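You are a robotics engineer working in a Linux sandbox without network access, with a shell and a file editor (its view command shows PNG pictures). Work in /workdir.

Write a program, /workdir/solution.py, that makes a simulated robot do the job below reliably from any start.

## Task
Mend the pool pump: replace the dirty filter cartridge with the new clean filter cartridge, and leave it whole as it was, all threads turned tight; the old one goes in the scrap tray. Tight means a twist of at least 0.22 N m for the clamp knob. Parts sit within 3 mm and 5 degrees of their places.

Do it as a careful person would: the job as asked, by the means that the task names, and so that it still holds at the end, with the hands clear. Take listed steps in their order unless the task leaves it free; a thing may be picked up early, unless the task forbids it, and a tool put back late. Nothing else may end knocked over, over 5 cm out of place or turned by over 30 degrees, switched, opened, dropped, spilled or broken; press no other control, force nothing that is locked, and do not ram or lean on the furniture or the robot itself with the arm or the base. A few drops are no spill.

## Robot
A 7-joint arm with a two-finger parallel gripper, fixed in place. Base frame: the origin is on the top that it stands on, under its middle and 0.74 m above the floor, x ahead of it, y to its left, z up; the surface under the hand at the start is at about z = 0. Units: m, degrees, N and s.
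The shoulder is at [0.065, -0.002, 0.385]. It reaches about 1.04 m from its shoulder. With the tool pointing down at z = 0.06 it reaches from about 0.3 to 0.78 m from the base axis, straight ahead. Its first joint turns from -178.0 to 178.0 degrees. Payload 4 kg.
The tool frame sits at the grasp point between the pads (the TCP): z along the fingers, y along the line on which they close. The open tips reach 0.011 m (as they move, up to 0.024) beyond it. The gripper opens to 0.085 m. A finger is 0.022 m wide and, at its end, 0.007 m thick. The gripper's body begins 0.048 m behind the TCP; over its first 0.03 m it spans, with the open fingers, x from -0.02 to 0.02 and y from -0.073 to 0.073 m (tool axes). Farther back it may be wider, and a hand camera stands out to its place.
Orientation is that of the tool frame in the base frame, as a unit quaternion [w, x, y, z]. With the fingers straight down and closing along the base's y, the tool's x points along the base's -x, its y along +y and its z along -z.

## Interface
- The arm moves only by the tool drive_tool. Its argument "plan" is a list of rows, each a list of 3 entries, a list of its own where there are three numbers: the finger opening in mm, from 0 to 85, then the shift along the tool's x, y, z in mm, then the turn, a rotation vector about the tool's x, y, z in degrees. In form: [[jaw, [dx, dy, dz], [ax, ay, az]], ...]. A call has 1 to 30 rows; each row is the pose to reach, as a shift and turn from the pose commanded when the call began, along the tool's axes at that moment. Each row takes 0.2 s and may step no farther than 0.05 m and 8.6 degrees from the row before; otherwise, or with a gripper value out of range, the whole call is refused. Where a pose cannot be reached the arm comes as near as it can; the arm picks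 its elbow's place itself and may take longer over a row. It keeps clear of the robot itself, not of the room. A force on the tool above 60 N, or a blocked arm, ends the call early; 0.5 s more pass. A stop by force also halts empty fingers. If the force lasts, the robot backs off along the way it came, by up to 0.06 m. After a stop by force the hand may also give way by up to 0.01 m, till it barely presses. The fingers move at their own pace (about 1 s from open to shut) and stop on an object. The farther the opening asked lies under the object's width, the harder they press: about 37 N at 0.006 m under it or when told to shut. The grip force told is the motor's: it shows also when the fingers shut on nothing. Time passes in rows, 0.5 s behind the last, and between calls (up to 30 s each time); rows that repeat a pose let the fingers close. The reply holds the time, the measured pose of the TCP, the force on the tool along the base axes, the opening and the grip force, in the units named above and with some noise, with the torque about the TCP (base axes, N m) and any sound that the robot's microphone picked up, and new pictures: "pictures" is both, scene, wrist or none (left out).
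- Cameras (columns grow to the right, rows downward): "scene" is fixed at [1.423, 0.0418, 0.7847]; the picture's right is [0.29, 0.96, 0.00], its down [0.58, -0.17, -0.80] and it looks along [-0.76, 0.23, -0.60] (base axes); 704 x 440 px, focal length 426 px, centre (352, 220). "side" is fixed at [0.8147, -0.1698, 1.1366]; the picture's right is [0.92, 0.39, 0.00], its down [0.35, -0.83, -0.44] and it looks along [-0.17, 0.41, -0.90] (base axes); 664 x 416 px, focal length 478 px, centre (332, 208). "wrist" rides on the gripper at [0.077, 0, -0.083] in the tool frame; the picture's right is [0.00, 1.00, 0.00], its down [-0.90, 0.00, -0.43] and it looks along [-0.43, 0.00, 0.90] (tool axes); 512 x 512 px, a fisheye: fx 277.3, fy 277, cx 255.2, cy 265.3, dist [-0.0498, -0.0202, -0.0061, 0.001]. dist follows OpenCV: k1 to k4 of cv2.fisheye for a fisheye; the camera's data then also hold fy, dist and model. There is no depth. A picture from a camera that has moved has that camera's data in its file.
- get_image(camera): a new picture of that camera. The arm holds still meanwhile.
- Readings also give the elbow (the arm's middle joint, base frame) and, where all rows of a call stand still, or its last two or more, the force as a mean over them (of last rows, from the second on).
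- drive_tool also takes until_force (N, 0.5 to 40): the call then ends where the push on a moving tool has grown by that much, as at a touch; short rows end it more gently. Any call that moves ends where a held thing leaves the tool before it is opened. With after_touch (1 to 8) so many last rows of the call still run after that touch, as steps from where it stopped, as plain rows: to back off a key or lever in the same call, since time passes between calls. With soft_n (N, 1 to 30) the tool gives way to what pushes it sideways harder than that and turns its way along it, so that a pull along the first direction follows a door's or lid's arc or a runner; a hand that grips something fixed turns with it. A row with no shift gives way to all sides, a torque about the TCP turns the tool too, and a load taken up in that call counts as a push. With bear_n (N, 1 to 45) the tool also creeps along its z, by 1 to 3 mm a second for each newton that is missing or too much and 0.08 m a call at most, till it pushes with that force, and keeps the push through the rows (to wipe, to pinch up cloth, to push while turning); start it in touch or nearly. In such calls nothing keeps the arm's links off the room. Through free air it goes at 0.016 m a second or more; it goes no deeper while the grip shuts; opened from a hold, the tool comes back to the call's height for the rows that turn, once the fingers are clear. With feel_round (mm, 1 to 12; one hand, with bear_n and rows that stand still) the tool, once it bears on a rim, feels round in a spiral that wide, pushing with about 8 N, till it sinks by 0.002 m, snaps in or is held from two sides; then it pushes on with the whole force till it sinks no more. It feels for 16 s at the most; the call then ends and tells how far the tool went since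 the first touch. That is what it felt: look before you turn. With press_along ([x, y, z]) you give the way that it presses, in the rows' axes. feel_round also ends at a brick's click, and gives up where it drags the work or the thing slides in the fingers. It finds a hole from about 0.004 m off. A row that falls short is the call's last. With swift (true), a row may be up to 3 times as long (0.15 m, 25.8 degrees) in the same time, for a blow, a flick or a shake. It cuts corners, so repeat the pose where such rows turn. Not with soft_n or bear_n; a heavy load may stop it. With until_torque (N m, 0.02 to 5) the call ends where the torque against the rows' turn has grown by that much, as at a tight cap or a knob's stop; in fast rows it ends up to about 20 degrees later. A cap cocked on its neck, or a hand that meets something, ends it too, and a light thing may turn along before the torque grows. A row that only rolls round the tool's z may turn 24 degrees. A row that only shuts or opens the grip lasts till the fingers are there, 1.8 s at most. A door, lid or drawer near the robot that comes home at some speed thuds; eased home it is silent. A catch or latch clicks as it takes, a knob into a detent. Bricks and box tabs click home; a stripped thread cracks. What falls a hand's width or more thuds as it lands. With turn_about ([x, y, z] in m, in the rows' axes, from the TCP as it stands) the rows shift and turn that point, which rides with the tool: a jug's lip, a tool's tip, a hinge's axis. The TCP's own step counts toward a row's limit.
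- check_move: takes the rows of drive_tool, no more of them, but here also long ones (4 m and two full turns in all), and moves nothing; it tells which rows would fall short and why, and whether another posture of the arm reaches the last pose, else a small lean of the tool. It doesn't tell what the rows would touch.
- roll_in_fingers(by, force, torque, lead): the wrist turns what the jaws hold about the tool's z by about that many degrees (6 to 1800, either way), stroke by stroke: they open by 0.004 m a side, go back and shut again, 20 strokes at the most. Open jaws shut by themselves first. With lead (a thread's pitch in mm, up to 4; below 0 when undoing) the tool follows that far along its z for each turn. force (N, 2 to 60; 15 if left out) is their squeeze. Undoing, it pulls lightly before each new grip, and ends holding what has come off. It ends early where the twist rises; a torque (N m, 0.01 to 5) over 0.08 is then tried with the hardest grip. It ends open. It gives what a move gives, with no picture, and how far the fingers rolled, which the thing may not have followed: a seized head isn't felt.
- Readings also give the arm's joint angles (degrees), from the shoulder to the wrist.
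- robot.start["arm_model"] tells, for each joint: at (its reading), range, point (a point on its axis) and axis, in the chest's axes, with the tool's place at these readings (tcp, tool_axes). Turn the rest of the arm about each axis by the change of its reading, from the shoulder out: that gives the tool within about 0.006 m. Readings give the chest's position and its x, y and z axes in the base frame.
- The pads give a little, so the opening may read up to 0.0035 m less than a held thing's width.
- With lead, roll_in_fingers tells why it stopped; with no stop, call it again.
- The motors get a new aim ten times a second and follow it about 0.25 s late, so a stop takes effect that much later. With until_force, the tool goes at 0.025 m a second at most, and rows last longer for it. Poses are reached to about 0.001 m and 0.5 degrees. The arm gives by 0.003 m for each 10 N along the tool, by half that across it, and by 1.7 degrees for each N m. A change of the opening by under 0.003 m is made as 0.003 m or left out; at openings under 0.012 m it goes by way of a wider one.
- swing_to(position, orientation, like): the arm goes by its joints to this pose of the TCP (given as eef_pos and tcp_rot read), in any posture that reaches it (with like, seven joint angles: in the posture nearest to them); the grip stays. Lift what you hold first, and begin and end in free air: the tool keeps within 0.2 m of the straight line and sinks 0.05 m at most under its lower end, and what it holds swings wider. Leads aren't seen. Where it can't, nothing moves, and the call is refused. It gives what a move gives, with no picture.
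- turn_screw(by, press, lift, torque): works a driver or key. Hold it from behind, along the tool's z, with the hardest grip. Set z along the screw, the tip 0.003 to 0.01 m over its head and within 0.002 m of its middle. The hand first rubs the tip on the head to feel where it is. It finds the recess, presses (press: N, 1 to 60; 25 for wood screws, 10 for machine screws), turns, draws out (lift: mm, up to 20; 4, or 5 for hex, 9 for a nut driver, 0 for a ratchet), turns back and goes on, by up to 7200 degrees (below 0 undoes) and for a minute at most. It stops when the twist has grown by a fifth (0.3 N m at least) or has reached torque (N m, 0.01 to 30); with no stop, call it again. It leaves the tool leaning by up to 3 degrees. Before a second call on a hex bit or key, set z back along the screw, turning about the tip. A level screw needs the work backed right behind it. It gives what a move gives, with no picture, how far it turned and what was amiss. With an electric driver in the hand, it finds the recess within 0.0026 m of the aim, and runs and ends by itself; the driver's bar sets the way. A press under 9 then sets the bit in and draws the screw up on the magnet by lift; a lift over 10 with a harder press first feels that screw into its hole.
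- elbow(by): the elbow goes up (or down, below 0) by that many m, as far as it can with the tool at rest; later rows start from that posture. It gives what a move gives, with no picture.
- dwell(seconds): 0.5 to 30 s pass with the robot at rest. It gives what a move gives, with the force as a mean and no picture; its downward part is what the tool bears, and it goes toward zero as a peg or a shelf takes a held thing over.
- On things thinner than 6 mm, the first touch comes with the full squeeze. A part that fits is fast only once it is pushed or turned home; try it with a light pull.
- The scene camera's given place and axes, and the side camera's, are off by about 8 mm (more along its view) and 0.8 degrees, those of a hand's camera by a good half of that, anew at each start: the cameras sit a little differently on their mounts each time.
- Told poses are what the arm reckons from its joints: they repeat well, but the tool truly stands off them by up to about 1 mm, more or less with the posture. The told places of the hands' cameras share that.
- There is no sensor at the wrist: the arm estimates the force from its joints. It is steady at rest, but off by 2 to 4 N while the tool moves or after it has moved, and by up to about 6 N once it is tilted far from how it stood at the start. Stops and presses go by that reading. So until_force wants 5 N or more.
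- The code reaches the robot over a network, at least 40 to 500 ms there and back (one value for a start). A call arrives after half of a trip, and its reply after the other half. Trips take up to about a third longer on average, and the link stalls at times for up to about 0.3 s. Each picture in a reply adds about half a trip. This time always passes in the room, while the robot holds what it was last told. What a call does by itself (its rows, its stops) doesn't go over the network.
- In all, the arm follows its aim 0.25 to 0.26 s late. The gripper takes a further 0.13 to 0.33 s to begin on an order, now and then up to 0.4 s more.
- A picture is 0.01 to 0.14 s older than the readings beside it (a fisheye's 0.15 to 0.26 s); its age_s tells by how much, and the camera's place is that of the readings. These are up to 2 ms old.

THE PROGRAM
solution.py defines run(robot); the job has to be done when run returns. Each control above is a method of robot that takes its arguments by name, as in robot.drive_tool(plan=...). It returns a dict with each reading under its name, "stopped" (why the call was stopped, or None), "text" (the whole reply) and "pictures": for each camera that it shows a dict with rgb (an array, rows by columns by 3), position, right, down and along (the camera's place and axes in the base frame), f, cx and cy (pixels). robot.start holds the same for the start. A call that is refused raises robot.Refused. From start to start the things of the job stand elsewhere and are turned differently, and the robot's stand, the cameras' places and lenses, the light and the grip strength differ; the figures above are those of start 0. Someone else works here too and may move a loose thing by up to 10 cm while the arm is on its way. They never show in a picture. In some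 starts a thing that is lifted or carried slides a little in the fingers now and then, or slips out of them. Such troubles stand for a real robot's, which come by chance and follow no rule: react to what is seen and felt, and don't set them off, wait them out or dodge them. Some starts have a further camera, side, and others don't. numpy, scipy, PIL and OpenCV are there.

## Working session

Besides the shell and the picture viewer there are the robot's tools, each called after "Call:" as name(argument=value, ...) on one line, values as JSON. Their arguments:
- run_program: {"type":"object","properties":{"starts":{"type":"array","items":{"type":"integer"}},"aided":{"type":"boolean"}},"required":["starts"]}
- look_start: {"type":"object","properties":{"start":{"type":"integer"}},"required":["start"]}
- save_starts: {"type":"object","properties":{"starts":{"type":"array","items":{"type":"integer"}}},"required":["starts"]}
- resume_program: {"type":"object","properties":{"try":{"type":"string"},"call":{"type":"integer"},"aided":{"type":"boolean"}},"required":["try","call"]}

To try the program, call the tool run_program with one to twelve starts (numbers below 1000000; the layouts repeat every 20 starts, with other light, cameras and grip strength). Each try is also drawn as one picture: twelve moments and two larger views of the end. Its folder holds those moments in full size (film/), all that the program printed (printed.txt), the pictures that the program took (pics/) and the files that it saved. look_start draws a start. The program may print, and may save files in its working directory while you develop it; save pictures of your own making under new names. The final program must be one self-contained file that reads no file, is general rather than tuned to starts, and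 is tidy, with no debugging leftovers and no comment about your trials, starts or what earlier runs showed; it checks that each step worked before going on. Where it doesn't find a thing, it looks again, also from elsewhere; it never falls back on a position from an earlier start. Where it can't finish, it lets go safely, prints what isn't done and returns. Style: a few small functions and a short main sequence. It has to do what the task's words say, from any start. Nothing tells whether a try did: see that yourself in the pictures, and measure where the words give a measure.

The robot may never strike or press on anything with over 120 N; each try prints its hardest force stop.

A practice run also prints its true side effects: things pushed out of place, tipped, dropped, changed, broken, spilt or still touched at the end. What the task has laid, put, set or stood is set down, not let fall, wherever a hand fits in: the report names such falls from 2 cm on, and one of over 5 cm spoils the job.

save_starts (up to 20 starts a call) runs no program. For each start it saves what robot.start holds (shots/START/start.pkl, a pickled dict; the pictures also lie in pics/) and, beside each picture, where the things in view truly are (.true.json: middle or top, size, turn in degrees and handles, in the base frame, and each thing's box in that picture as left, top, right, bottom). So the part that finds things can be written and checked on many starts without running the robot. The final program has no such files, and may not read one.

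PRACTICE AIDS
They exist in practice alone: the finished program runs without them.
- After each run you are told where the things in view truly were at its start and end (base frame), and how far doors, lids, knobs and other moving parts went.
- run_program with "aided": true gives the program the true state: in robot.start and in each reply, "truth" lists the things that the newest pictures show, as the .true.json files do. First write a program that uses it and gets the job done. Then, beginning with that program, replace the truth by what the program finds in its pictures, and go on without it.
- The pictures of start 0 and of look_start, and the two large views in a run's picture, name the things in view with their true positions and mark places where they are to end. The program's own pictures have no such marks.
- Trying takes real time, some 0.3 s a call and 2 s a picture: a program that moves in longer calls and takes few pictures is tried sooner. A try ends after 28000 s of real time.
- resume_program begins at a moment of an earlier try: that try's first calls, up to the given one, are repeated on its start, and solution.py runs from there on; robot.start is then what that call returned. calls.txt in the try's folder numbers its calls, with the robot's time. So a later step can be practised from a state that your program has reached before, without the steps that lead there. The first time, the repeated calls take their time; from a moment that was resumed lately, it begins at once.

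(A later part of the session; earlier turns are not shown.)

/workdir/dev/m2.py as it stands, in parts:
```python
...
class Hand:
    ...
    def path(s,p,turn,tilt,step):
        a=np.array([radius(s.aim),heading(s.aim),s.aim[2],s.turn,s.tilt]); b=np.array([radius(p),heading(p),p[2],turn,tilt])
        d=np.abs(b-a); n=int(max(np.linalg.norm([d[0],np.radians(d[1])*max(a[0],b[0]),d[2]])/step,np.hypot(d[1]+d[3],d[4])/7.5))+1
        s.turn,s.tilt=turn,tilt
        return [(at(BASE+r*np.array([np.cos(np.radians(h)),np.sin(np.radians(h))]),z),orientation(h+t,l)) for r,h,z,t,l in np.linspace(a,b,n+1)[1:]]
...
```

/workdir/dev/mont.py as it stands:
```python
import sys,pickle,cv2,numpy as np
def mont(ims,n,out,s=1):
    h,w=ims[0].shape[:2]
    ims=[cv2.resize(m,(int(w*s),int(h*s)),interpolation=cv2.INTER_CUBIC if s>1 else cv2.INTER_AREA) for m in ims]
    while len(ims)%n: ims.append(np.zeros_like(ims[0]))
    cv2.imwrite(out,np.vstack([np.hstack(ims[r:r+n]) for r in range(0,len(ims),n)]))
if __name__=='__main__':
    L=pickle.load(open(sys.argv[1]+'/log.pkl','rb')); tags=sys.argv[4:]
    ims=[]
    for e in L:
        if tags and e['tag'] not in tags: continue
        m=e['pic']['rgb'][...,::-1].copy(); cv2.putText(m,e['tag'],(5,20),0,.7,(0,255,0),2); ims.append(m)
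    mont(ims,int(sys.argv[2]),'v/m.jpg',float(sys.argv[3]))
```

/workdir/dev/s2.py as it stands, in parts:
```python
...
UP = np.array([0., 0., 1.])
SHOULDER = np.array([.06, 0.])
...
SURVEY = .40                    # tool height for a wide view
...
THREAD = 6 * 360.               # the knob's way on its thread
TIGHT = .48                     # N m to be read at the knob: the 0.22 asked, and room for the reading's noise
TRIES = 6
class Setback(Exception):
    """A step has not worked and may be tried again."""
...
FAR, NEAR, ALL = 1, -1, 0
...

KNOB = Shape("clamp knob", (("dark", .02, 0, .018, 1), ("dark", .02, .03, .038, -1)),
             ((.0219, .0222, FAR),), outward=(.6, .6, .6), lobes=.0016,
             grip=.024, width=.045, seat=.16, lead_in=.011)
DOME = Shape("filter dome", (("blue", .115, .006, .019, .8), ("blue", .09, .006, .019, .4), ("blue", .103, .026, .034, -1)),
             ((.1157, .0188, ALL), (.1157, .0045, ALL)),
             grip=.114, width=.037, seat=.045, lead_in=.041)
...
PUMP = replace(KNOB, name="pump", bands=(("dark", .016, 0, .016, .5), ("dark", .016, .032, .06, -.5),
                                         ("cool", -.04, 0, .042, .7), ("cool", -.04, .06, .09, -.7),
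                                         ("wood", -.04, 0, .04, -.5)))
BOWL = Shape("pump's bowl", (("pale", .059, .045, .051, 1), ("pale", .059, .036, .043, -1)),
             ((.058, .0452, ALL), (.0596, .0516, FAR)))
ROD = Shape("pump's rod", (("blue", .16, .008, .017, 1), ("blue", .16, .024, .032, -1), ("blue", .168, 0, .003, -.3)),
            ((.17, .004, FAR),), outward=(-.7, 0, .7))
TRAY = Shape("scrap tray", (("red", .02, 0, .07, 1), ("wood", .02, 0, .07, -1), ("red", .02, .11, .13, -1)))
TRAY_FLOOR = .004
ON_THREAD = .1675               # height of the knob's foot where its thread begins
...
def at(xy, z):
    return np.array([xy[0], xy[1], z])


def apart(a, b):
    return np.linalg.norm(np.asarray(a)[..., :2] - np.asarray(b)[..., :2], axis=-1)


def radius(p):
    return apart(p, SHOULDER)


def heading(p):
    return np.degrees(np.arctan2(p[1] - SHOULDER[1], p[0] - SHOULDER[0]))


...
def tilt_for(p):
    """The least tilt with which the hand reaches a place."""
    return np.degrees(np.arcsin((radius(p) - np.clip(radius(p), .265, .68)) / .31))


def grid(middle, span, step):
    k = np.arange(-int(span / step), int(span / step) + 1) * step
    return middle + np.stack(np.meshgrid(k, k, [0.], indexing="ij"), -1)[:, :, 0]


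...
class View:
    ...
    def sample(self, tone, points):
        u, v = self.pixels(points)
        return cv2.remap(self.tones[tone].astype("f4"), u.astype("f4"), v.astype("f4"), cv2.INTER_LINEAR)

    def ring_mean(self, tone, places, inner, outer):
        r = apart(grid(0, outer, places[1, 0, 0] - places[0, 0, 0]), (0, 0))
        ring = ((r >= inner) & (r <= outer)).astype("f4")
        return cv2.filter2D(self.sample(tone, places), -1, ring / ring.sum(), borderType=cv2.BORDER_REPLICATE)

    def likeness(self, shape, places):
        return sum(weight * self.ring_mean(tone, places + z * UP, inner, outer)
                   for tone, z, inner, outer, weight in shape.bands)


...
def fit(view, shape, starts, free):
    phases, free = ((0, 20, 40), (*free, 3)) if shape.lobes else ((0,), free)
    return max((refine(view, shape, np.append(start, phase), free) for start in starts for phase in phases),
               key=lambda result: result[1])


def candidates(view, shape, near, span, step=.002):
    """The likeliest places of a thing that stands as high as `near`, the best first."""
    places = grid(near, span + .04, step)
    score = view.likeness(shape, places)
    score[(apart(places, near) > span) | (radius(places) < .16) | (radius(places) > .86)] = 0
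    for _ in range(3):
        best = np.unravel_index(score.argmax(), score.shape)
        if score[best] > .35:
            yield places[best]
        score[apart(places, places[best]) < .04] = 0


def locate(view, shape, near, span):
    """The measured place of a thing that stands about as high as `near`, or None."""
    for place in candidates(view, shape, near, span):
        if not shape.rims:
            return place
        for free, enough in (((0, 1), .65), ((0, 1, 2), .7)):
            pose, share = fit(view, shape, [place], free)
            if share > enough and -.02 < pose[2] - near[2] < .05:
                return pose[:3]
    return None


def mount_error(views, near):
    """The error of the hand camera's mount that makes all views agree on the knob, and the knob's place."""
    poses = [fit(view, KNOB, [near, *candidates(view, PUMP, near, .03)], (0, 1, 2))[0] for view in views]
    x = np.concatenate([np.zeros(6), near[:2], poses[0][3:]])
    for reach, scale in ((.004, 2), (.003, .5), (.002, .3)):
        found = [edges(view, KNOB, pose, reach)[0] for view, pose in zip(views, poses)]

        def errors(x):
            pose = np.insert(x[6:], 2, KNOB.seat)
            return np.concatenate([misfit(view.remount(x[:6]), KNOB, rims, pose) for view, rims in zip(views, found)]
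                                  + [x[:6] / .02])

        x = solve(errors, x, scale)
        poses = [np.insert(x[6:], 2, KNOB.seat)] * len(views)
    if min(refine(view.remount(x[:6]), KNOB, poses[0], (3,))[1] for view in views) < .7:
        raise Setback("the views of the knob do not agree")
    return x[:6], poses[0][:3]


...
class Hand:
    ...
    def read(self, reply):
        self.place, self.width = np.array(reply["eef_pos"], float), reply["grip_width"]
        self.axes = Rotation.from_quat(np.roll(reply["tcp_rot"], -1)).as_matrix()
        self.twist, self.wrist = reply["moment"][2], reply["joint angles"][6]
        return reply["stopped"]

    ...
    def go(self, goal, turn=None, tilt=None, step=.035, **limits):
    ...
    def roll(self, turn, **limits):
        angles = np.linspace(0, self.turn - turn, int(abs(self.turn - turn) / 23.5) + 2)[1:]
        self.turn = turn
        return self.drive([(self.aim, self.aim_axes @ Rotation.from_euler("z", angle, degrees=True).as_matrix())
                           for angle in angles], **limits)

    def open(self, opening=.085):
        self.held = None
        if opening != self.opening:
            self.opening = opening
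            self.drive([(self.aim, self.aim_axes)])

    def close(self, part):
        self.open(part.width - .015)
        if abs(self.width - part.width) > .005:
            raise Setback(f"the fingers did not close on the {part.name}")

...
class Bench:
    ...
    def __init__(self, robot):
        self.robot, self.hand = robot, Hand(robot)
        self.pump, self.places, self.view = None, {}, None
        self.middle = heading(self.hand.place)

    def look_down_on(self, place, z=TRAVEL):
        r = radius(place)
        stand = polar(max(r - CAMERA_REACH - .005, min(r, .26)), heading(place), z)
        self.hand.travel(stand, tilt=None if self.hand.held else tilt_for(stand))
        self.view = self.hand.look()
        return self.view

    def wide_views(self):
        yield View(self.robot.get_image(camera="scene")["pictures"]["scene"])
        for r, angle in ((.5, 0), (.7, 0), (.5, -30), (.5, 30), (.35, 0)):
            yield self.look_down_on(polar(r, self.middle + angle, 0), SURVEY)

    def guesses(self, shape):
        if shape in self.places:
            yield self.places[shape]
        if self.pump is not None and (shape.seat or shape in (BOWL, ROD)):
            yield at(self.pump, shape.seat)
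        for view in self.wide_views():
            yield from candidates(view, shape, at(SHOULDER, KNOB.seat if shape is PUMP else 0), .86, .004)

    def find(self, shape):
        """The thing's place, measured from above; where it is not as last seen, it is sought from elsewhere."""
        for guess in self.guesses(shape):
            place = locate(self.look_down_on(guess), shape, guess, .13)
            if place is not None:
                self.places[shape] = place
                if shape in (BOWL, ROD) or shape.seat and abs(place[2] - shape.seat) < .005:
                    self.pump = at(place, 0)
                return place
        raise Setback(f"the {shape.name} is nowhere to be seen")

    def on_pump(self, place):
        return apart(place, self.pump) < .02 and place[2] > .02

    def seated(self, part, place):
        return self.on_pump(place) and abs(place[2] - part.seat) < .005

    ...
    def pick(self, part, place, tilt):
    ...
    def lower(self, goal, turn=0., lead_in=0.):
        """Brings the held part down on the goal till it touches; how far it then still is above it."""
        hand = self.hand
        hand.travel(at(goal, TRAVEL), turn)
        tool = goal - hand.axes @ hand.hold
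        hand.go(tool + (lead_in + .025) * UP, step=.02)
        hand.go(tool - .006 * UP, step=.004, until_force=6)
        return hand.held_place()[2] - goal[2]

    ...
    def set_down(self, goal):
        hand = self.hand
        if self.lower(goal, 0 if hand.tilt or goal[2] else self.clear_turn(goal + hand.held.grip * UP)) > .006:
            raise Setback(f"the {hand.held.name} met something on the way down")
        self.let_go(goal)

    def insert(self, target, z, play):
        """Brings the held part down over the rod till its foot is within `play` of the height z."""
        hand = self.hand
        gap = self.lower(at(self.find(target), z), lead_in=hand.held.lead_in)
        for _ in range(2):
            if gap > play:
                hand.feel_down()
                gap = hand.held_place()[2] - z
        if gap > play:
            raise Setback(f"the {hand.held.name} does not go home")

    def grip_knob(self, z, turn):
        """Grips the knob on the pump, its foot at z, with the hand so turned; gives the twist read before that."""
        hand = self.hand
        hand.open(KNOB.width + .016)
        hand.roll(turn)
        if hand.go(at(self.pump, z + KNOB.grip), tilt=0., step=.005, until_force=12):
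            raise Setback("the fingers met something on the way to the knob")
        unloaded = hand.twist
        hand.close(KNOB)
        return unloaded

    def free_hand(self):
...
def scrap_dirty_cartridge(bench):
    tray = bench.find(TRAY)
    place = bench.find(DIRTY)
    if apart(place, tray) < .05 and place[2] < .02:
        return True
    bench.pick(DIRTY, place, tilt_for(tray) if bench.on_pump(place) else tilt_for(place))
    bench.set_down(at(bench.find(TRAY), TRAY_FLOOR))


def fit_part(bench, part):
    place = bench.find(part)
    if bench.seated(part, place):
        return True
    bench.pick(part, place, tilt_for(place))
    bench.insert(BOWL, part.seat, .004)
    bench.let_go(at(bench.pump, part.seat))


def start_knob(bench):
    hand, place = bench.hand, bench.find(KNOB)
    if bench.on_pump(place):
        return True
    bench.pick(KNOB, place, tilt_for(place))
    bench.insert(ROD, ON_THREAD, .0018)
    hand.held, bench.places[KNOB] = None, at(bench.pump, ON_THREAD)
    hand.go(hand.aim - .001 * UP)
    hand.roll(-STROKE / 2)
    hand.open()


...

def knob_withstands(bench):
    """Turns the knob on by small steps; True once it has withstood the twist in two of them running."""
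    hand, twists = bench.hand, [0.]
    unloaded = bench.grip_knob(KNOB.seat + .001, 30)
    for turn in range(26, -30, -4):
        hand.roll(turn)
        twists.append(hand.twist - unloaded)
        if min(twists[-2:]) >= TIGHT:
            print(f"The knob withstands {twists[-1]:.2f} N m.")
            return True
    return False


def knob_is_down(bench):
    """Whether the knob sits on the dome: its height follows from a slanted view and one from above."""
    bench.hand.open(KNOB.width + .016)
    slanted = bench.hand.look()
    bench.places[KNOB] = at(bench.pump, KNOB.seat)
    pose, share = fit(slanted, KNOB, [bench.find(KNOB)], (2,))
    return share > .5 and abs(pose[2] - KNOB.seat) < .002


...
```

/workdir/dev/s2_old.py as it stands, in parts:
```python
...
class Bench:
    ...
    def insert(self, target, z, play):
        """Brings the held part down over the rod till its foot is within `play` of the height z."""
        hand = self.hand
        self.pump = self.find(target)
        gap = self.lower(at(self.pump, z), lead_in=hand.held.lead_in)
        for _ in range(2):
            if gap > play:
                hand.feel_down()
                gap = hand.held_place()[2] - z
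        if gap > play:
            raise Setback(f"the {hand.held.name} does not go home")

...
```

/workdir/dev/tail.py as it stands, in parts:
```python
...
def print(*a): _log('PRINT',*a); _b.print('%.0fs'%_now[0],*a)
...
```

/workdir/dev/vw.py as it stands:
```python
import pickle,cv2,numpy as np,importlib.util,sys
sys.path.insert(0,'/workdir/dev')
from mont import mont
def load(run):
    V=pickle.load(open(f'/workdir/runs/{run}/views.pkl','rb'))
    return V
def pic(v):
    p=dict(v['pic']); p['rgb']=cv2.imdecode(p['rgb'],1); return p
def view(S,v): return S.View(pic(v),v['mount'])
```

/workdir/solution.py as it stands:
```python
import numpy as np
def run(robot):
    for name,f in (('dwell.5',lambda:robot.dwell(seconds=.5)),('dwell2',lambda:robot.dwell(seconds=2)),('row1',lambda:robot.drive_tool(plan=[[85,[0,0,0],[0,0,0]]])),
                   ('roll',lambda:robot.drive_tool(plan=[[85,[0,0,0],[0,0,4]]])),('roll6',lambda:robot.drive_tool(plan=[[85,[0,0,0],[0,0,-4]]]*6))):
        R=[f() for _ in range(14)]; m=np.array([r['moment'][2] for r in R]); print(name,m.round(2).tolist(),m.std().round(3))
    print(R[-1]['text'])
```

```bash
cd /workdir; cat > dev/ed.py <<'E'
class Ed:
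    def __init__(s,f): s.f=f; s.s=open(f).read()
    def rep(s,a,b):
        assert s.s.count(a)==1,(s.s.count(a),a)
        s.s=s.s.replace(a,b)
    def between(s,a,b,new):
        assert s.s.count(a)==1,(s.s.count(a),a)
        i=s.s.index(a); j=s.s.index(b,i); s.s=s.s[:i]+new+s.s[j:]
    def save(s): open(s.f,'w').write(s.s)
E
cd dev; python - <<'E'
from ed import Ed
e=Ed('s2.py')
e.rep('''(("dark", .02, 0, .018, 1), ("dark", .02, .03, .038, -1))''','''(("dark", .02, 0, .02, 1), ("dark", .02, .025, .031, -1))''')
e.rep('''((.1157, .0188, ALL), (.1157, .0045, ALL)),''','''((.1157, .0188, ALL), (.1157, .0045, ALL), (.092, .0192, NEAR)),''')
e.rep('TIGHT = .48 ','TIGHT = .5  ')
e.between('def candidates(','def mount_error','''def candidates(view, shape, near, span, step=.002):
    """The likeliest places over the table of a thing that stands as high as `near`, the best first."""
    places = grid(near, span + .04, step)
    score = view.likeness(shape, places)
    score[(apart(places, near) > span) | (radius(places) < .16) | (radius(places) > .86)] = 0
    if span > .2:
        score[view.ring_mean("wood", places * (1, 1, 0), .08, .14) < .4] = 0
    for _ in range(3):
        best = np.unravel_index(score.argmax(), score.shape)
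        if score[best] > .35:
            yield places[best]
        score[apart(places, places[best]) < .04] = 0


def locate(view, shape, near, span):
    """The measured place of a thing that stands about as high as `near`, or None."""
    for place in candidates(view, shape, near, span):
        if not shape.rims:
            return place
        around = grid(place, .004, .004).reshape(-1, 3)
        for starts, free, enough in (([place], (0, 1), .65), (around, (0, 1, 2), .7)):
            pose, share = fit(view, shape, starts, free)
            if share > enough and -.02 < pose[2] - near[2] < .05:
                return pose[:3]
    return None


''')
e.between('    def guesses(','    def on_pump','''    def guesses(self, shape):
        if shape in self.places:
            yield self.places[shape]
        if shape is not PUMP and shape is not TRAY:
            yield at(self.pump, shape.seat)
        region = (at(SHOULDER, KNOB.seat), .86) if shape is PUMP else (self.pump, .48)
        for view in self.wide_views():
            yield from candidates(view, shape, *region, .004)

    def find(self, shape):
        """The thing's place, measured from above; where it is not as last seen, it is sought from elsewhere."""
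        for guess in self.guesses(shape):
            place = locate(self.look_down_on(guess), shape, guess, .13)
            if place is not None and abs(place[2] - guess[2]) > .01:        # a look from farther off tells its true size
                again = locate(self.look_down_on(place, SURVEY), shape, place, .02)
                place = place if again is not None and abs(again[2] - place[2]) < .008 else None
            if place is not None:
                self.places[shape] = place
                if shape in (BOWL, ROD) or shape.seat and abs(place[2] - shape.seat) < .005:
                    self.pump = at(place, 0)
                return place
        raise Setback(f"the {shape.name} is nowhere to be seen")

''')
e.rep('''        hand.go(tool - .006 * UP, step=.004, until_force=6)
''','''        if not hand.go(tool - .006 * UP, step=.004, until_force=6):
            raise Setback(f"the {hand.held.name} found nothing to rest on")
''')
e.rep('''    def insert(self, target, z, play):''','''    def insert(self, z, play):''')
e.rep('''at(self.find(target), z)''','''at(self.pump, z)''')
e.rep('''    bench.set_down(at(bench.find(TRAY), TRAY_FLOOR))''','''    bench.set_down(at(tray, TRAY_FLOOR))''')
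e.rep('''    bench.pick(part, place, tilt_for(place))
    bench.insert(BOWL, part.seat, .004)''','''    bench.find(BOWL)
    bench.pick(part, place, tilt_for(place))
    bench.insert(part.seat, .004)''')
e.rep('''    bench.pick(KNOB, place, tilt_for(place))
    bench.insert(ROD, ON_THREAD, .0018)''','''    bench.find(ROD)
    bench.pick(KNOB, place, tilt_for(place))
    bench.insert(ON_THREAD, .0018)''')
e.rep('''        """Grips the knob on the pump, its foot at z, with the hand so turned; gives the twist read before that."""''','''        """Grips the knob on the pump, its foot at z, with the hand so turned."""''')
e.rep('''        unloaded = hand.twist
        hand.close(KNOB)
        return unloaded
''','''        self.idle_twists.append(hand.twist)
        hand.close(KNOB)
''')
e.rep('''        self.middle = heading(self.hand.place)
''','''        self.middle = heading(self.hand.place)
        self.idle_twists = []       # what the arm reads as twist at the knob with open fingers
''')
e.between('def knob_withstands','def knob_is_down','''def knob_withstands(bench):
    """Turns the knob on by small steps; True once it has withstood the twist over the last three of them."""
    hand, twists = bench.hand, [0., 0.]
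    bench.grip_knob(KNOB.seat + .001, 30)
    for turn in range(26, -30, -4):
        hand.roll(turn)
        twists.append(hand.twist - np.mean(bench.idle_twists[-8:]))
        if min(twists[-1], np.mean(twists[-3:])) >= TIGHT:
            print(f"The knob withstands {np.mean(twists[-3:]):.2f} N m.")
            return True
    return False


''')
e.save()
E
cd ..; cat > /tmp/b.py <<'E'
import sys,glob,re,time; sys.path.insert(0,'/workdir/dev')
from vw import *; import s2 as S
SH={s.name:s for s in (S.KNOB,S.DOME,S.CLEAN,S.DIRTY,S.PUMP,S.BOWL,S.ROD,S.TRAY)}
n=0;tm=0
for r in sorted(glob.glob('runs/009*')+glob.glob('runs/010*')):
    T=open(r+'/trace.txt').read(); V=load(r[5:]); seen=set()
    for m in re.finditer(r'locate v(\d+) (.*?) \[(.*?)\] ([.\d]+)  -> (None|\[(.*?)\])',T):
        sh=SH[m.group(2)]; near=np.array(m.group(3).split(),float)/1e3; old=None if m.group(5)=='None' else np.array(m.group(6).split(),float)/1e3
        if old is None and near[2]==0 and sh is S.KNOB and n%4: n+=1; continue
        t=time.time(); new=S.locate(view(S,V[int(m.group(1))]),sh,near,float(m.group(4))); n+=1; tm=max(tm,time.time()-t)
        if (old is None)!=(new is None) or old is not None and np.abs(old-new).max()>.0006:
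            k=(sh.name,old is None,new is None)
            if k not in seen: print(r[5:],m.group(1),sh.name,near,old,None if new is None else new.round(4)); seen.add(k)
    # wide search from the scene camera
    P=np.array(re.search(r'mount_error.*\],\[(.*)\]\)',T).group(1).split(),float)/1e3; v=view(S,V[0])
    print(r[5:],[[(c[:2]*100).round().astype(int).tolist() for c in S.candidates(v,s,*reg,.004)] for s,reg in((S.PUMP,(S.at(S.SHOULDER,.16),.86)),(S.CLEAN,(S.at(P,0),.48)),(S.TRAY,(S.at(P,0),.48)))])
print(n,tm)
E
python /tmp/b.py
```

```text
009_start20 [[[48, 26], [-10, 17], [57, 20]], [[82, 19]], [[22, 25], [25, 27], [20, 28]]]
009_start21 [[[50, -14], [54, -25]], [[73, -29]], [[32, 4], [30, 7], [34, 0]]]
009_start34 [[[50, -12], [52, -25], [35, 40]], [[73, -33]], [[31, 5], [31, 9], [33, 2]]]
010_start22 7 clamp knob [ 0.4767 -0.0881  0.16  ] None [ 0.4768 -0.0882  0.16  ]
010_start22 [[[49, -9], [70, -11], [50, -20]], [[52, -37]], [[31, 9], [31, 13], [27, 11]]]
010_start23 50 clamp knob [0.2647 0.5129 0.1675] None [0.2648 0.5132 0.1675]
010_start23 [[[26, 52], [-17, 16], [38, 68]], [[54, 61]], [[9, 34], [5, 33], [8, 30]]]
010_start24 [[[51, -12], [56, -22]], [[44, -24]], [[33, 7], [33, 11], [37, 6]]]
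010_start25 [[[51, -13], [55, -26]], [[72, -34], [48, -8]], [[32, 5], [30, 8], [34, 2]]]
010_start26 7 clamp knob [0.2745 0.4993 0.16  ] None [0.2744 0.4994 0.16  ]
010_start26 [[[25, 51], [46, 32]], [[28, 23]], [[25, 77], [29, 77], [27, 81]]]
010_start27 [[[50, 24], [61, 19], [-8, 15]], [[72, 13]], [[23, 24], [19, 24], [27, 23]]]
010_start28 7 clamp knob [0.5002 0.2751 0.16  ] None [0.5003 0.2754 0.16  ]
010_start28 [[[51, 29], [60, 22], [-6, 20]], [[80, 23]], [[25, 29], [22, 32], [29, 29]]]
010_start29 52 clamp knob [0.2754 0.499  0.1675] None [0.2755 0.499  0.1675]
010_start29 [[[27, 49], [21, 58], [52, 42]], [[28, 26]], [[27, 76], [30, 73], [30, 78]]]
010_start30 55 clamp knob [0.2299 0.477  0.16  ] None [0.2295 0.4768 0.16  ]
010_start30 [[[26, 50], [-10, 17], [-17, 14]], [[51, 68]], [[9, 32], [5, 32], [12, 34]]]
010_start31 7 clamp knob [ 0.4776 -0.0885  0.16  ] None [ 0.4777 -0.0886  0.16  ]
010_start31 [[[48, -8], [53, -19], [63, -32]], [[62, -30]], [[30, 10], [29, 14], [32, 6]]]
010_start32 [[[52, -16], [54, -26], [73, -4]], [[71, -32]], [[34, 1], [35, 5], [38, 1]]]
010_start33 53 clamp knob [0.2757 0.5003 0.16  ] None [0.2778 0.5013 0.16  ]
010_start33 [[[29, 49], [51, 37], [22, 56]], [[30, 15]], [[29, 75], [33, 74], [31, 78]]]
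667 1.1800925731658936
```

```bash
cd /workdir; cat dev/s2.py dev/tail.py > solution.py; python -c "import solution"
```

```text
(no output)
```

Call:
run_program(starts=[35,36,37,38,39,40,41,42,43,44,46,48])

```text
start 35: the program ran to its end; ended at 625 s after 399 calls; force stops 0; side effects: none; picture: runs/012_start35/film.png
truly, at the start (base frame, m): clean filter cartridge middle [0.306, 0.262, 0.048], turned -174.0 degrees; filter dome middle [0.275, 0.5, 0.103], turned -90.0 degrees; clamp knob middle [0.275, 0.5, 0.172], turned -90.0 degrees; dirty filter cartridge middle [0.275, 0.5, 0.078], turned -90.0 degrees; scrap dish top [0.275, 0.76, 0.004], turned -90.0 degrees
truly, at the end (base frame, m): clean filter cartridge middle [0.275, 0.5, 0.078], turned 113.0 degrees; filter dome middle [0.028, 0.322, 0.045], turned -19.0 degrees; clamp knob middle [0.099, 0.501, 0.012], turned -127.0 degrees; dirty filter cartridge middle [0.269, 0.763, 0.052], turned -85.0 degrees; scrap dish top [0.275, 0.76, 0.004], turned -90.0 degrees; pool pump middle [0.275, 0.446, 0.086], turned -90.0 degrees
327s Setback: the filter dome has moved.
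357s Setback: the filter dome slipped out of the fingers.
426s Setback: the filter dome is nowhere to be seen.
494s Setback: the filter dome is nowhere to be seen.
559s Setback: the filter dome is nowhere to be seen.
624s Setback: the filter dome is nowhere to be seen.
624s Not done: put the dome back; set the knob on its thread; turn the knob tight.
end 624s feels 0

start 36: the program ran to its end; ended at 542 s after 312 calls; force stops 0; side effects: none; picture: runs/012_start36/film.png
truly, at the start (base frame, m): clean filter cartridge middle [0.342, 0.247, 0.048], turned 103.0 degrees; filter dome middle [0.275, 0.5, 0.103], turned -90.0 degrees; clamp knob middle [0.275, 0.5, 0.172], turned -90.0 degrees; dirty filter cartridge middle [0.275, 0.5, 0.078], turned -90.0 degrees; scrap dish top [0.275, 0.76, 0.004], turned -90.0 degrees
truly, at the end (base frame, m): clean filter cartridge middle [0.275, 0.501, 0.078], turned -7.0 degrees; filter dome middle [0.275, 0.501, 0.103], turned -90.0 degrees; clamp knob middle [0.275, 0.5, 0.172], turned 176.0 degrees; dirty filter cartridge middle [0.271, 0.762, 0.052], turned -83.0 degrees; scrap dish top [0.275, 0.76, 0.004], turned -90.0 degrees; pool pump middle [0.275, 0.447, 0.086], turned -90.0 degrees; leaflet middle [0.536, 0.21, 0.133], turned -79.0 degrees
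312s Setback: the filter dome slipped out of the fingers.
417s Setback: the arm did not get where it was sent.
534s The knob withstands 0.59 N m.
541s The clean cartridge is in, the knob is tight and the dirty cartridge is in the tray.
end 542s feels 1

start 37: the program ran to its end; ended at 511 s after 308 calls; force stops 0; side effects: none; picture: runs/012_start37/film.png
truly, at the start (base frame, m): clean filter cartridge middle [0.775, 0.236, 0.048], turned 70.0 degrees; filter dome middle [0.4, 0.275, 0.103], turned 0.0 degrees; clamp knob middle [0.4, 0.275, 0.172], turned 0.0 degrees; dirty filter cartridge middle [0.4, 0.275, 0.078], turned 0.0 degrees; scrap dish top [0.14, 0.275, 0.004], turned 0.0 degrees; scrap tray middle [0.14, 0.275, 0.018], turned 0.0 degrees
truly, at the end (base frame, m): clean filter cartridge middle [0.401, 0.275, 0.078], turned 90.0 degrees; filter dome middle [0.4, 0.274, 0.103], turned 7.0 degrees; clamp knob middle [0.4, 0.275, 0.172], turned -90.0 degrees; dirty filter cartridge middle [0.132, 0.27, 0.052], turned 36.0 degrees; scrap dish top [0.14, 0.275, 0.004], turned 0.0 degrees; pool pump middle [0.453, 0.275, 0.086], turned 0.0 degrees; scrap tray middle [0.14, 0.275, 0.018], turned 0.0 degrees
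301s Setback: the filter dome has moved.
503s The knob withstands 0.64 N m.
510s The clean cartridge is in, the knob is tight and the dirty cartridge is in the tray.
end 511s feels 0

start 38: the program ran to its end; ended at 514 s after 310 calls; force stops 0; side effects: none; picture: runs/012_start38/film.png
truly, at the start (base frame, m): clean filter cartridge middle [0.534, -0.461, 0.048], turned 149.0 degrees; filter dome middle [0.548, -0.159, 0.103], turned -45.0 degrees; clamp knob middle [0.548, -0.159, 0.172], turned -45.0 degrees; dirty filter cartridge middle [0.548, -0.159, 0.078], turned -45.0 degrees; scrap dish top [0.364, 0.025, 0.004], turned -45.0 degrees
truly, at the end (base frame, m): clean filter cartridge middle [0.549, -0.158, 0.078], turned 37.0 degrees; filter dome middle [0.549, -0.159, 0.103], turned -41.0 degrees; clamp knob middle [0.548, -0.159, 0.172], turned -139.0 degrees; dirty filter cartridge middle [0.363, 0.019, 0.052], turned -23.0 degrees; scrap dish top [0.364, 0.025, 0.004], turned -45.0 degrees; pool pump middle [0.586, -0.197, 0.086], turned -45.0 degrees; scrap tray middle [0.364, 0.025, 0.018], turned -45.0 degrees
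505s The knob withstands 0.54 N m.
512s The clean cartridge is in, the knob is tight and the dirty cartridge is in the tray.
end 514s feels 0

start 39: the program ran to its end; ended at 472 s after 292 calls; force stops 0; side effects: none; picture: runs/012_start39/film.png
truly, at the start (base frame, m): clean filter cartridge middle [0.762, -0.331, 0.048], turned -70.0 degrees; filter dome middle [0.477, -0.088, 0.103], turned -45.0 degrees; clamp knob middle [0.477, -0.088, 0.172], turned -45.0 degrees; dirty filter cartridge middle [0.477, -0.088, 0.078], turned -45.0 degrees; scrap dish top [0.293, 0.096, 0.004], turned -45.0 degrees; pool pump middle [0.515, -0.126, 0.086], turned -45.0 degrees
truly, at the end (base frame, m): clean filter cartridge middle [0.477, -0.088, 0.078], turned -56.0 degrees; filter dome middle [0.477, -0.089, 0.103], turned -44.0 degrees; clamp knob middle [0.477, -0.089, 0.172], turned -135.0 degrees; dirty filter cartridge middle [0.299, 0.094, 0.052], turned -11.0 degrees; scrap dish top [0.293, 0.096, 0.004], turned -45.0 degrees; pool pump middle [0.515, -0.126, 0.086], turned -45.0 degrees; scrap tray middle [0.293, 0.096, 0.018], turned -45.0 degrees
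464s The knob withstands 0.51 N m.
470s The clean cartridge is in, the knob is tight and the dirty cartridge is in the tray.
end 472s feels 0

start 40: the program ran to its end; ended at 577 s after 318 calls; force stops 0; side effects: none; picture: runs/012_start40/film.png
truly, at the start (base frame, m): clean filter cartridge middle [0.834, 0.209, 0.048], turned -107.0 degrees; filter dome middle [0.5, 0.275, 0.103], turned 0.0 degrees; clamp knob middle [0.5, 0.275, 0.172], turned 0.0 degrees; dirty filter cartridge middle [0.5, 0.275, 0.078], turned 0.0 degrees; scrap dish top [0.24, 0.275, 0.004], turned 0.0 degrees; pool pump middle [0.554, 0.275, 0.086], turned 0.0 degrees
truly, at the end (base frame, m): clean filter cartridge middle [0.5, 0.277, 0.078], turned -94.0 degrees; filter dome middle [0.5, 0.277, 0.103], turned 10.0 degrees; clamp knob middle [0.5, 0.276, 0.172], turned -106.0 degrees; dirty filter cartridge middle [0.242, 0.27, 0.052], turned 22.0 degrees; scrap dish top [0.24, 0.275, 0.004], turned 0.0 degrees; pool pump middle [0.553, 0.275, 0.086], turned 0.0 degrees; scrap tray middle [0.24, 0.275, 0.018], turned 0.0 degrees
240s Setback: the dirty cartridge slipped out of the fingers.
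566s The knob withstands 0.64 N m.
575s The clean cartridge is in, the knob is tight and the dirty cartridge is in the tray.
end 577s feels 1

start 41: the program ran to its end; ended at 529 s after 290 calls; force stops 0; side effects: none; picture: runs/012_start41/film.png
truly, at the start (base frame, m): clean filter cartridge middle [0.749, -0.273, 0.048], turned 111.0 degrees; filter dome middle [0.513, -0.124, 0.103], turned -45.0 degrees; clamp knob middle [0.513, -0.124, 0.172], turned -45.0 degrees; dirty filter cartridge middle [0.513, -0.124, 0.078], turned -45.0 degrees; scrap dish top [0.329, 0.06, 0.004], turned -45.0 degrees; scrap tray middle [0.329, 0.06, 0.018], turned -45.0 degrees; pool pump middle [0.55, -0.162, 0.086], turned -45.0 degrees
truly, at the end (base frame, m): clean filter cartridge middle [0.512, -0.124, 0.078], turned 118.0 degrees; filter dome middle [0.512, -0.124, 0.103], turned -89.0 degrees; clamp knob middle [0.513, -0.124, 0.172], turned -131.0 degrees; dirty filter cartridge middle [0.333, 0.058, 0.052], turned -18.0 degrees; scrap dish top [0.329, 0.06, 0.004], turned -45.0 degrees; pool pump middle [0.55, -0.162, 0.086], turned -45.0 degrees; scrap tray middle [0.329, 0.06, 0.018], turned -45.0 degrees
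520s The knob withstands 0.51 N m.
527s The clean cartridge is in, the knob is tight and the dirty cartridge is in the tray.
end 529s feels 0

start 42: the program ran to its end; ended at 488 s after 296 calls; force stops 0; side effects: none; picture: runs/012_start42/film.png
truly, at the start (base frame, m): clean filter cartridge middle [0.51, -0.364, 0.048], turned 171.0 degrees; filter dome middle [0.477, -0.088, 0.103], turned -45.0 degrees; clamp knob middle [0.477, -0.088, 0.172], turned -45.0 degrees; dirty filter cartridge middle [0.477, -0.088, 0.078], turned -45.0 degrees; scrap dish top [0.293, 0.096, 0.004], turned -45.0 degrees
truly, at the end (base frame, m): clean filter cartridge middle [0.48, -0.087, 0.078], turned 62.0 degrees; filter dome middle [0.479, -0.087, 0.103], turned -42.0 degrees; clamp knob middle [0.48, -0.087, 0.172], turned -148.0 degrees; dirty filter cartridge middle [0.298, 0.097, 0.052], turned -11.0 degrees; scrap dish top [0.293, 0.096, 0.004], turned -45.0 degrees; pool pump middle [0.517, -0.125, 0.086], turned -46.0 degrees; scrap tray middle [0.293, 0.096, 0.018], turned -45.0 degrees
479s The knob withstands 0.79 N m.
486s The clean cartridge is in, the knob is tight and the dirty cartridge is in the tray.
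end 488s feels 0

start 43: the program ran to its end; ended at 617 s after 309 calls; force stops 0; side effects: none; picture: runs/012_start43/film.png
truly, at the start (base frame, m): clean filter cartridge middle [0.535, 0.614, 0.048], turned -133.0 degrees; filter dome middle [0.265, 0.513, 0.103], turned 45.0 degrees; clamp knob middle [0.265, 0.513, 0.172], turned 45.0 degrees; dirty filter cartridge middle [0.265, 0.513, 0.078], turned 45.0 degrees; scrap dish top [0.081, 0.329, 0.004], turned 45.0 degrees; scrap tray middle [0.081, 0.329, 0.018], turned 45.0 degrees
truly, at the end (base frame, m): clean filter cartridge middle [0.265, 0.514, 0.078], turned -117.0 degrees; filter dome middle [0.265, 0.512, 0.103], turned 46.0 degrees; clamp knob middle [0.265, 0.513, 0.172], turned -50.0 degrees; dirty filter cartridge middle [0.089, 0.328, 0.052], turned 62.0 degrees; scrap dish top [0.081, 0.329, 0.004], turned 45.0 degrees; pool pump middle [0.303, 0.551, 0.086], turned 45.0 degrees; scrap tray middle [0.081, 0.329, 0.018], turned 45.0 degrees
606s The knob withstands 0.52 N m.
615s The clean cartridge is in, the knob is tight and the dirty cartridge is in the tray.
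end 617s feels 0

start 44: the program ran to its end; ended at 517 s after 294 calls; force stops 0; side effects: none; picture: runs/012_start44/film.png
truly, at the start (base frame, m): clean filter cartridge middle [0.441, -0.235, 0.048], turned 170.0 degrees; filter dome middle [0.513, -0.124, 0.103], turned -45.0 degrees; clamp knob middle [0.513, -0.124, 0.172], turned -45.0 degrees; dirty filter cartridge middle [0.513, -0.124, 0.078], turned -45.0 degrees; scrap dish top [0.329, 0.06, 0.004], turned -45.0 degrees
truly, at the end (base frame, m): clean filter cartridge middle [0.513, -0.124, 0.078], turned 51.0 degrees; filter dome middle [0.512, -0.124, 0.103], turned -38.0 degrees; clamp knob middle [0.513, -0.123, 0.172], turned -154.0 degrees; dirty filter cartridge middle [0.331, 0.044, 0.052], turned -20.0 degrees; scrap dish top [0.329, 0.06, 0.004], turned -45.0 degrees; pool pump middle [0.55, -0.161, 0.086], turned -45.0 degrees; scrap tray middle [0.329, 0.06, 0.018], turned -45.0 degrees
508s The knob withstands 0.68 N m.
515s The clean cartridge is in, the knob is tight and the dirty cartridge is in the tray.
end 517s feels 1

start 46: the program ran to its end; ended at 491 s after 294 calls; force stops 0; side effects: none; picture: runs/012_start46/film.png
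truly, at the start (base frame, m): clean filter cartridge middle [0.309, 0.206, 0.048], turned -172.0 degrees; filter dome middle [0.275, 0.5, 0.103], turned -90.0 degrees; clamp knob middle [0.275, 0.5, 0.172], turned -90.0 degrees; dirty filter cartridge middle [0.275, 0.5, 0.078], turned -90.0 degrees; scrap dish top [0.275, 0.76, 0.004], turned -90.0 degrees; leaflet middle [0.522, 0.145, 0.133], turned -87.0 degrees
truly, at the end (base frame, m): clean filter cartridge middle [0.275, 0.5, 0.078], turned 170.0 degrees; filter dome middle [0.275, 0.501, 0.103], turned -90.0 degrees; clamp knob middle [0.275, 0.5, 0.172], turned -180.0 degrees; dirty filter cartridge middle [0.27, 0.759, 0.052], turned -82.0 degrees; scrap dish top [0.275, 0.76, 0.004], turned -90.0 degrees; pool pump middle [0.275, 0.447, 0.086], turned -90.0 degrees; leaflet middle [0.522, 0.145, 0.133], turned -87.0 degrees
483s The knob withstands 0.67 N m.
490s The clean cartridge is in, the knob is tight and the dirty cartridge is in the tray.
end 491s feels 0

start 48: the program ran to its end; ended at 539 s after 319 calls; force stops 0; side effects: none; picture: runs/012_start48/film.png
truly, at the start (base frame, m): clean filter cartridge middle [0.791, 0.221, 0.048], turned 91.0 degrees; filter dome middle [0.5, 0.275, 0.103], turned 0.0 degrees; clamp knob middle [0.5, 0.275, 0.172], turned 0.0 degrees; dirty filter cartridge middle [0.5, 0.275, 0.078], turned 0.0 degrees; scrap dish top [0.24, 0.275, 0.004], turned 0.0 degrees
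truly, at the end (base frame, m): clean filter cartridge middle [0.5, 0.275, 0.078], turned 111.0 degrees; filter dome middle [0.5, 0.274, 0.103], turned 1.0 degrees; clamp knob middle [0.5, 0.275, 0.172], turned -84.0 degrees; dirty filter cartridge middle [0.244, 0.268, 0.052], turned 24.0 degrees; scrap dish top [0.24, 0.275, 0.004], turned 0.0 degrees; pool pump middle [0.554, 0.275, 0.086], turned 0.0 degrees; scrap tray middle [0.24, 0.275, 0.018], turned 0.0 degrees
264s Setback: the clean cartridge has moved.
530s The knob withstands 0.56 N m.
537s The clean cartridge is in, the knob is tight and the dirty cartridge is in the tray.
end 539s feels 0
```

```bash
cd /workdir; for r in 35 36 40; do echo == $r; grep -v -E "   fit" runs/012_start$r/trace.txt | cut -c1-190 | grep -B3 -A5 "left the tool"; done; grep -v "   fit" runs/012_start36/trace.txt | grep -B12 -A6 "did not get" | cut -c1-170;  for r in runs/012_*; do echo $r $(grep held_place $r/trace.txt | python3 -c "
import sys,re
for l in sys.stdin:
    a=re.findall(r'\[([^\]]*)\]',l); print('%.0f'%(float(a[1].split()[2])-float(a[0].split()[2])),end=' ')"); done
```

```text
== 35
 349.9 locate v41 filter dome [ 31.8 410.9   0. ] 0.012  -> [ 32.3 410.5   0. ] 
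 352.3 open  0.022  -> None w 37.2 Mz 0.01
 353.5 take_hold  filter dome [ 32.3 410.5   0. ]  -> None [  1.    0.2 114.2]
 357.2 STOP stopped in row 5: the held thing left the tool; the commanded pose is  [0.0309, 0.4111, 0.2502] [0.0, 1.0, -1.0]
 357.2 PRINT Setback: the filter dome slipped out of the fingers.
 359.2 open   -> None w 85.3 Mz -0.07
 366.1 locate v43 filter dome [ 31.7 410.7   0. ] 0.13  -> None 
 370.3 locate v44 filter dome [275.3 500.6  45. ] 0.13  -> [273.9 497.9  92. ] 
 373.4 locate v45 filter dome [273.9 497.9  92. ] 0.02  -> [273.2 497.  120.2] 
== 36
 306.7 locate v38 filter dome [ 99.2 364.2   0. ] 0.012  -> [ 99.2 364.    0. ] 
 308.8 open  0.022  -> None w 35.2 Mz 0.16
 309.9 take_hold  filter dome [ 99.2 364.    0. ]  -> None [ -0.6  -0.2 114.3]
 311.7 STOP stopped in row 4: the held thing left the tool; the commanded pose is  [0.0993, 0.364, 0.1443] [-0.8, -0.6, -1.7]
 311.7 PRINT Setback: the filter dome slipped out of the fingers.
 313.6 open   -> None w 85.2 Mz -0.15
 317.9 locate v40 filter dome [ 99.5 364.2   0. ] 0.13  -> [102.  361.5   0. ] 
 322.0 locate v41 pump's bowl [274.4 499.1   0. ] 0.13  -> [274.3 499.3   0. ] 
 322.0 open   -> None w 85.2 Mz 0.11
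== 40
 234.4 locate v21 dirty cartridge [499.7 275.4  30. ] 0.012  -> [499.7 275.4  30. ] 
 236.7 open  0.038  -> None w 54.1 Mz -0.10
 238.0 take_hold  dirty cartridge [499.7 275.4  30. ]  -> None [-0.2 -0.3 98.8]
 240.1 STOP stopped in row 4: the held thing left the tool; the commanded pose is  [0.5001, 0.2749, 0.1583] [1.0, -0.1, -0.8]
 240.1 PRINT Setback: the dirty cartridge slipped out of the fingers.
 241.8 open   -> None w 85.2 Mz -0.17
 248.0 locate v23 scrap tray [243.8 269.2   0. ] 0.13  -> [241.8 269.2   0. ] 
 252.1 locate v24 dirty cartridge [499.8 275.3  30. ] 0.13  -> [498.6 275.3  30. ] 
 252.1 open   -> None w 85.2 Mz -0.11
 363.9 clear_turn  [ 99.4 498.   24. ]  -> 0 
 370.7 locate v49 clamp knob [ 99.4 498.    0. ] 0.012  -> [ 98.7 497.9   0. ] 
 375.3 locate v50 clamp knob [ 98.7 497.9   0. ] 0.012  -> [ 98.6 497.3   0. ] 
 377.1 open  0.03  -> None w 44.8 Mz 0.23
 378.2 take_hold  clamp knob [ 98.6 497.3   0. ]  -> None [-1.4  0.2 23.9]
 389.6 STOP stopped in row 11: the force on the tool changed by as much as was ask [0.2749, 0.4999, 0.1938] [0.1, -1.6, -0.8]
 390.8 held_place   -> [274.5 498.6 170. ] slide [274.5 498.6 170. ] err [0.  0.1 0.1]
 390.8 lower  [274.7 499.5 167.5] {'lead_in': 0.011} -> 0.002488 
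 408.5 feel_down   -> None [274.4 499.4 190.6]
 409.6 held_place   -> [274.3 498.3 167.3] slide [274.3 498.3 166.6] err [ 0.   0.  -0.1]
 412.9 roll  -140  -> False turn -140 Mz 0.12
 414.9 open   -> None w 85.2 Mz 0.16
 416.6 PRINT Setback: the arm did not get where it was sent.
 416.6 open   -> None w 85.2 Mz -0.01
 422.1 locate v54 clamp knob [274.7 499.5 167.5] 0.13  -> [274.5 498.9 167.5] 
 422.1 ==== STEP tighten_knob
 424.2 locate v55 clamp knob [274.5 498.9 167.5] 0.13  -> [274.5 498.9 167.5] 
 427.1 open  0.061  -> None w 61.2 Mz 0.13
 429.5 roll  140  -> False turn 140 Mz -0.08
runs/012_start35 0 5 -1 0
runs/012_start36 0 0 -1 0 0 0 -1
runs/012_start37 0 1 -0 0 0 -0
runs/012_start38 0 18 0 0 0 -0
runs/012_start39 -0 0 0 0 -0 -0
runs/012_start40 -0 0 -0 -0 3 2 -0
runs/012_start41 0 0 -0 0 0 -0
runs/012_start42 0 -0 -0 0 -1 -0
runs/012_start43 -0 0 -0 0 -0 0
runs/012_start44 -0 1 0 0 4 0 0
runs/012_start46 -0 0 -1 0 -0 -0
runs/012_start48 0 0 -0 -0 -0 -0
```

View /workdir/runs/012_start35/film.png

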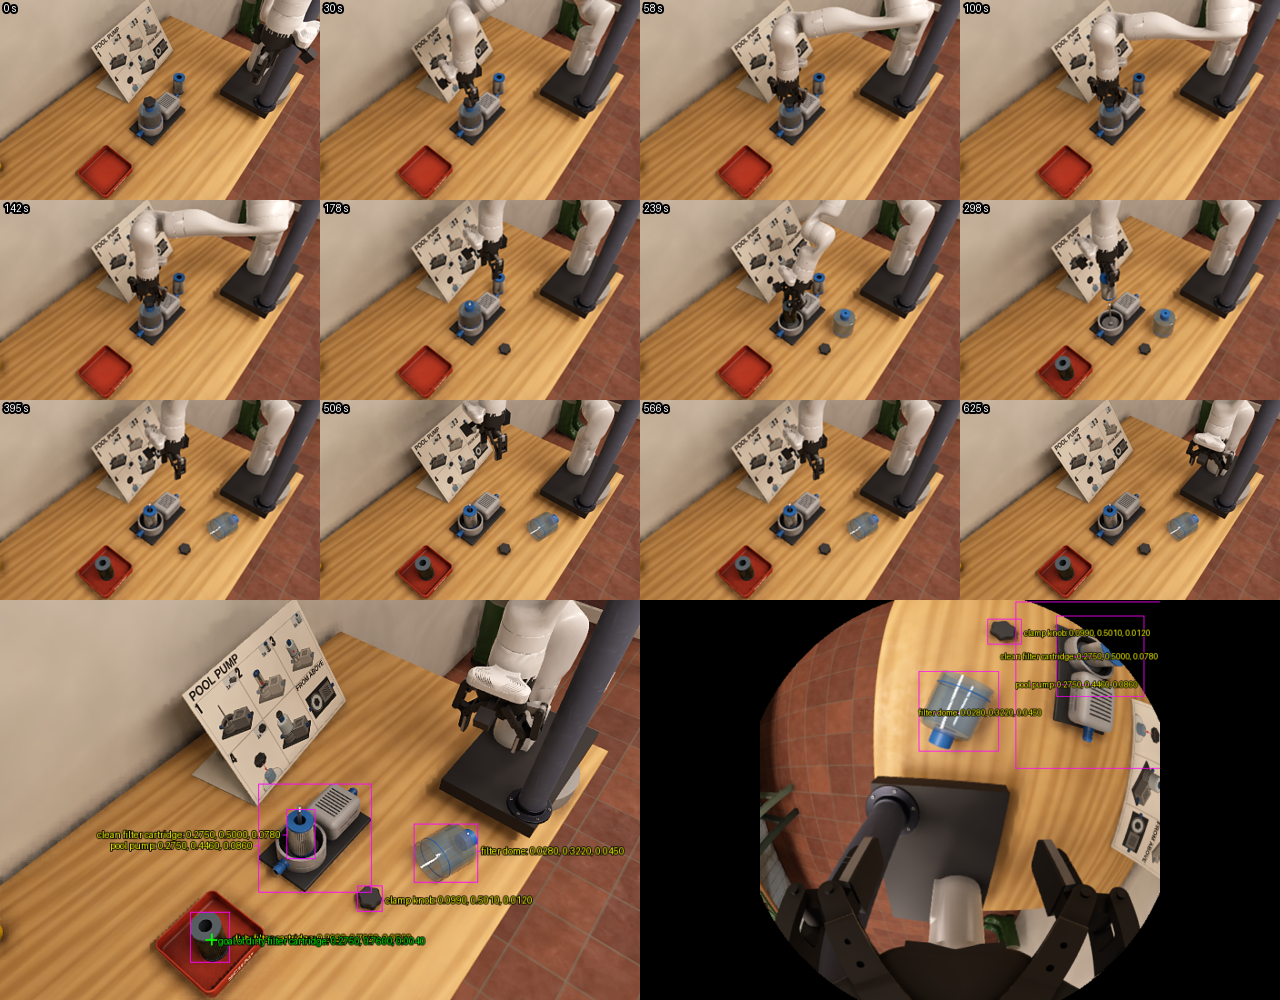

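```bash
cd /workdir; grep -n -A8 "def sync" dev/m2.py; grep -n "sync" dev/m2.py; cat > /tmp/a.py <<'E'
import sys; sys.path.insert(0,'/workdir/dev')
from vw import *; import s2 as S
ims=[]
for r,ns,P in (('012_start35',[43,46],[.028,.322,.045]),('010_start27',[44],[.189,.566,.045])):
    V=load(r)
    for n in ns:
        v=view(S,V[n]); g=S.grid(np.array(P),.12,.0008)
        ims.append([np.clip(v.sample('rgb',g)*S.WOOD.mean(),0,255).astype('u1')]+[np.dstack([v.sample(t,g)*255]*3).astype('u1') for t in('wood','blue','cool')])
cv2.imwrite('/workdir/v/a.png',np.vstack([np.hstack(r) for r in ims])[...,::-1])
E
python /tmp/a.py
```

```text
23:    def sync(s): s.aim,s.aimR=s.p.copy(),s.R.copy()
24-    def drive(s,poses,**kw):
25-        for i in range(0,len(poses),30):
26-            part=poses[i:i+30]
27-            plan=[[s.jaw,(s.aimR.T@(p-s.aim)*1000).tolist(),Rot.from_matrix(s.aimR.T@R).as_rotvec(degrees=True).tolist()] for p,R in part]
28-            s.note(s.robot.drive_tool(plan=plan,**kw)); st=s.o['stopped']
29-            if st:
30-                if "row's line" in st and 'until_force' in kw:
31-                    d=part[-1][0]-s.aim; s.aim=s.aim+d*(d@(s.p-s.aim))/(d@d)
16:        s.robot=robot; s.jaw=85.; s.log=[]; s.note(robot.start); s.sync()
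23:    def sync(s): s.aim,s.aimR=s.p.copy(),s.R.copy()
32:                else: s.sync(); print('   STOP',s.o['time'],st)
42:        if not st and np.linalg.norm(s.p-p)>.004: print('   SHORT',p,s.p,s.o['joint angles']); s.sync()
```

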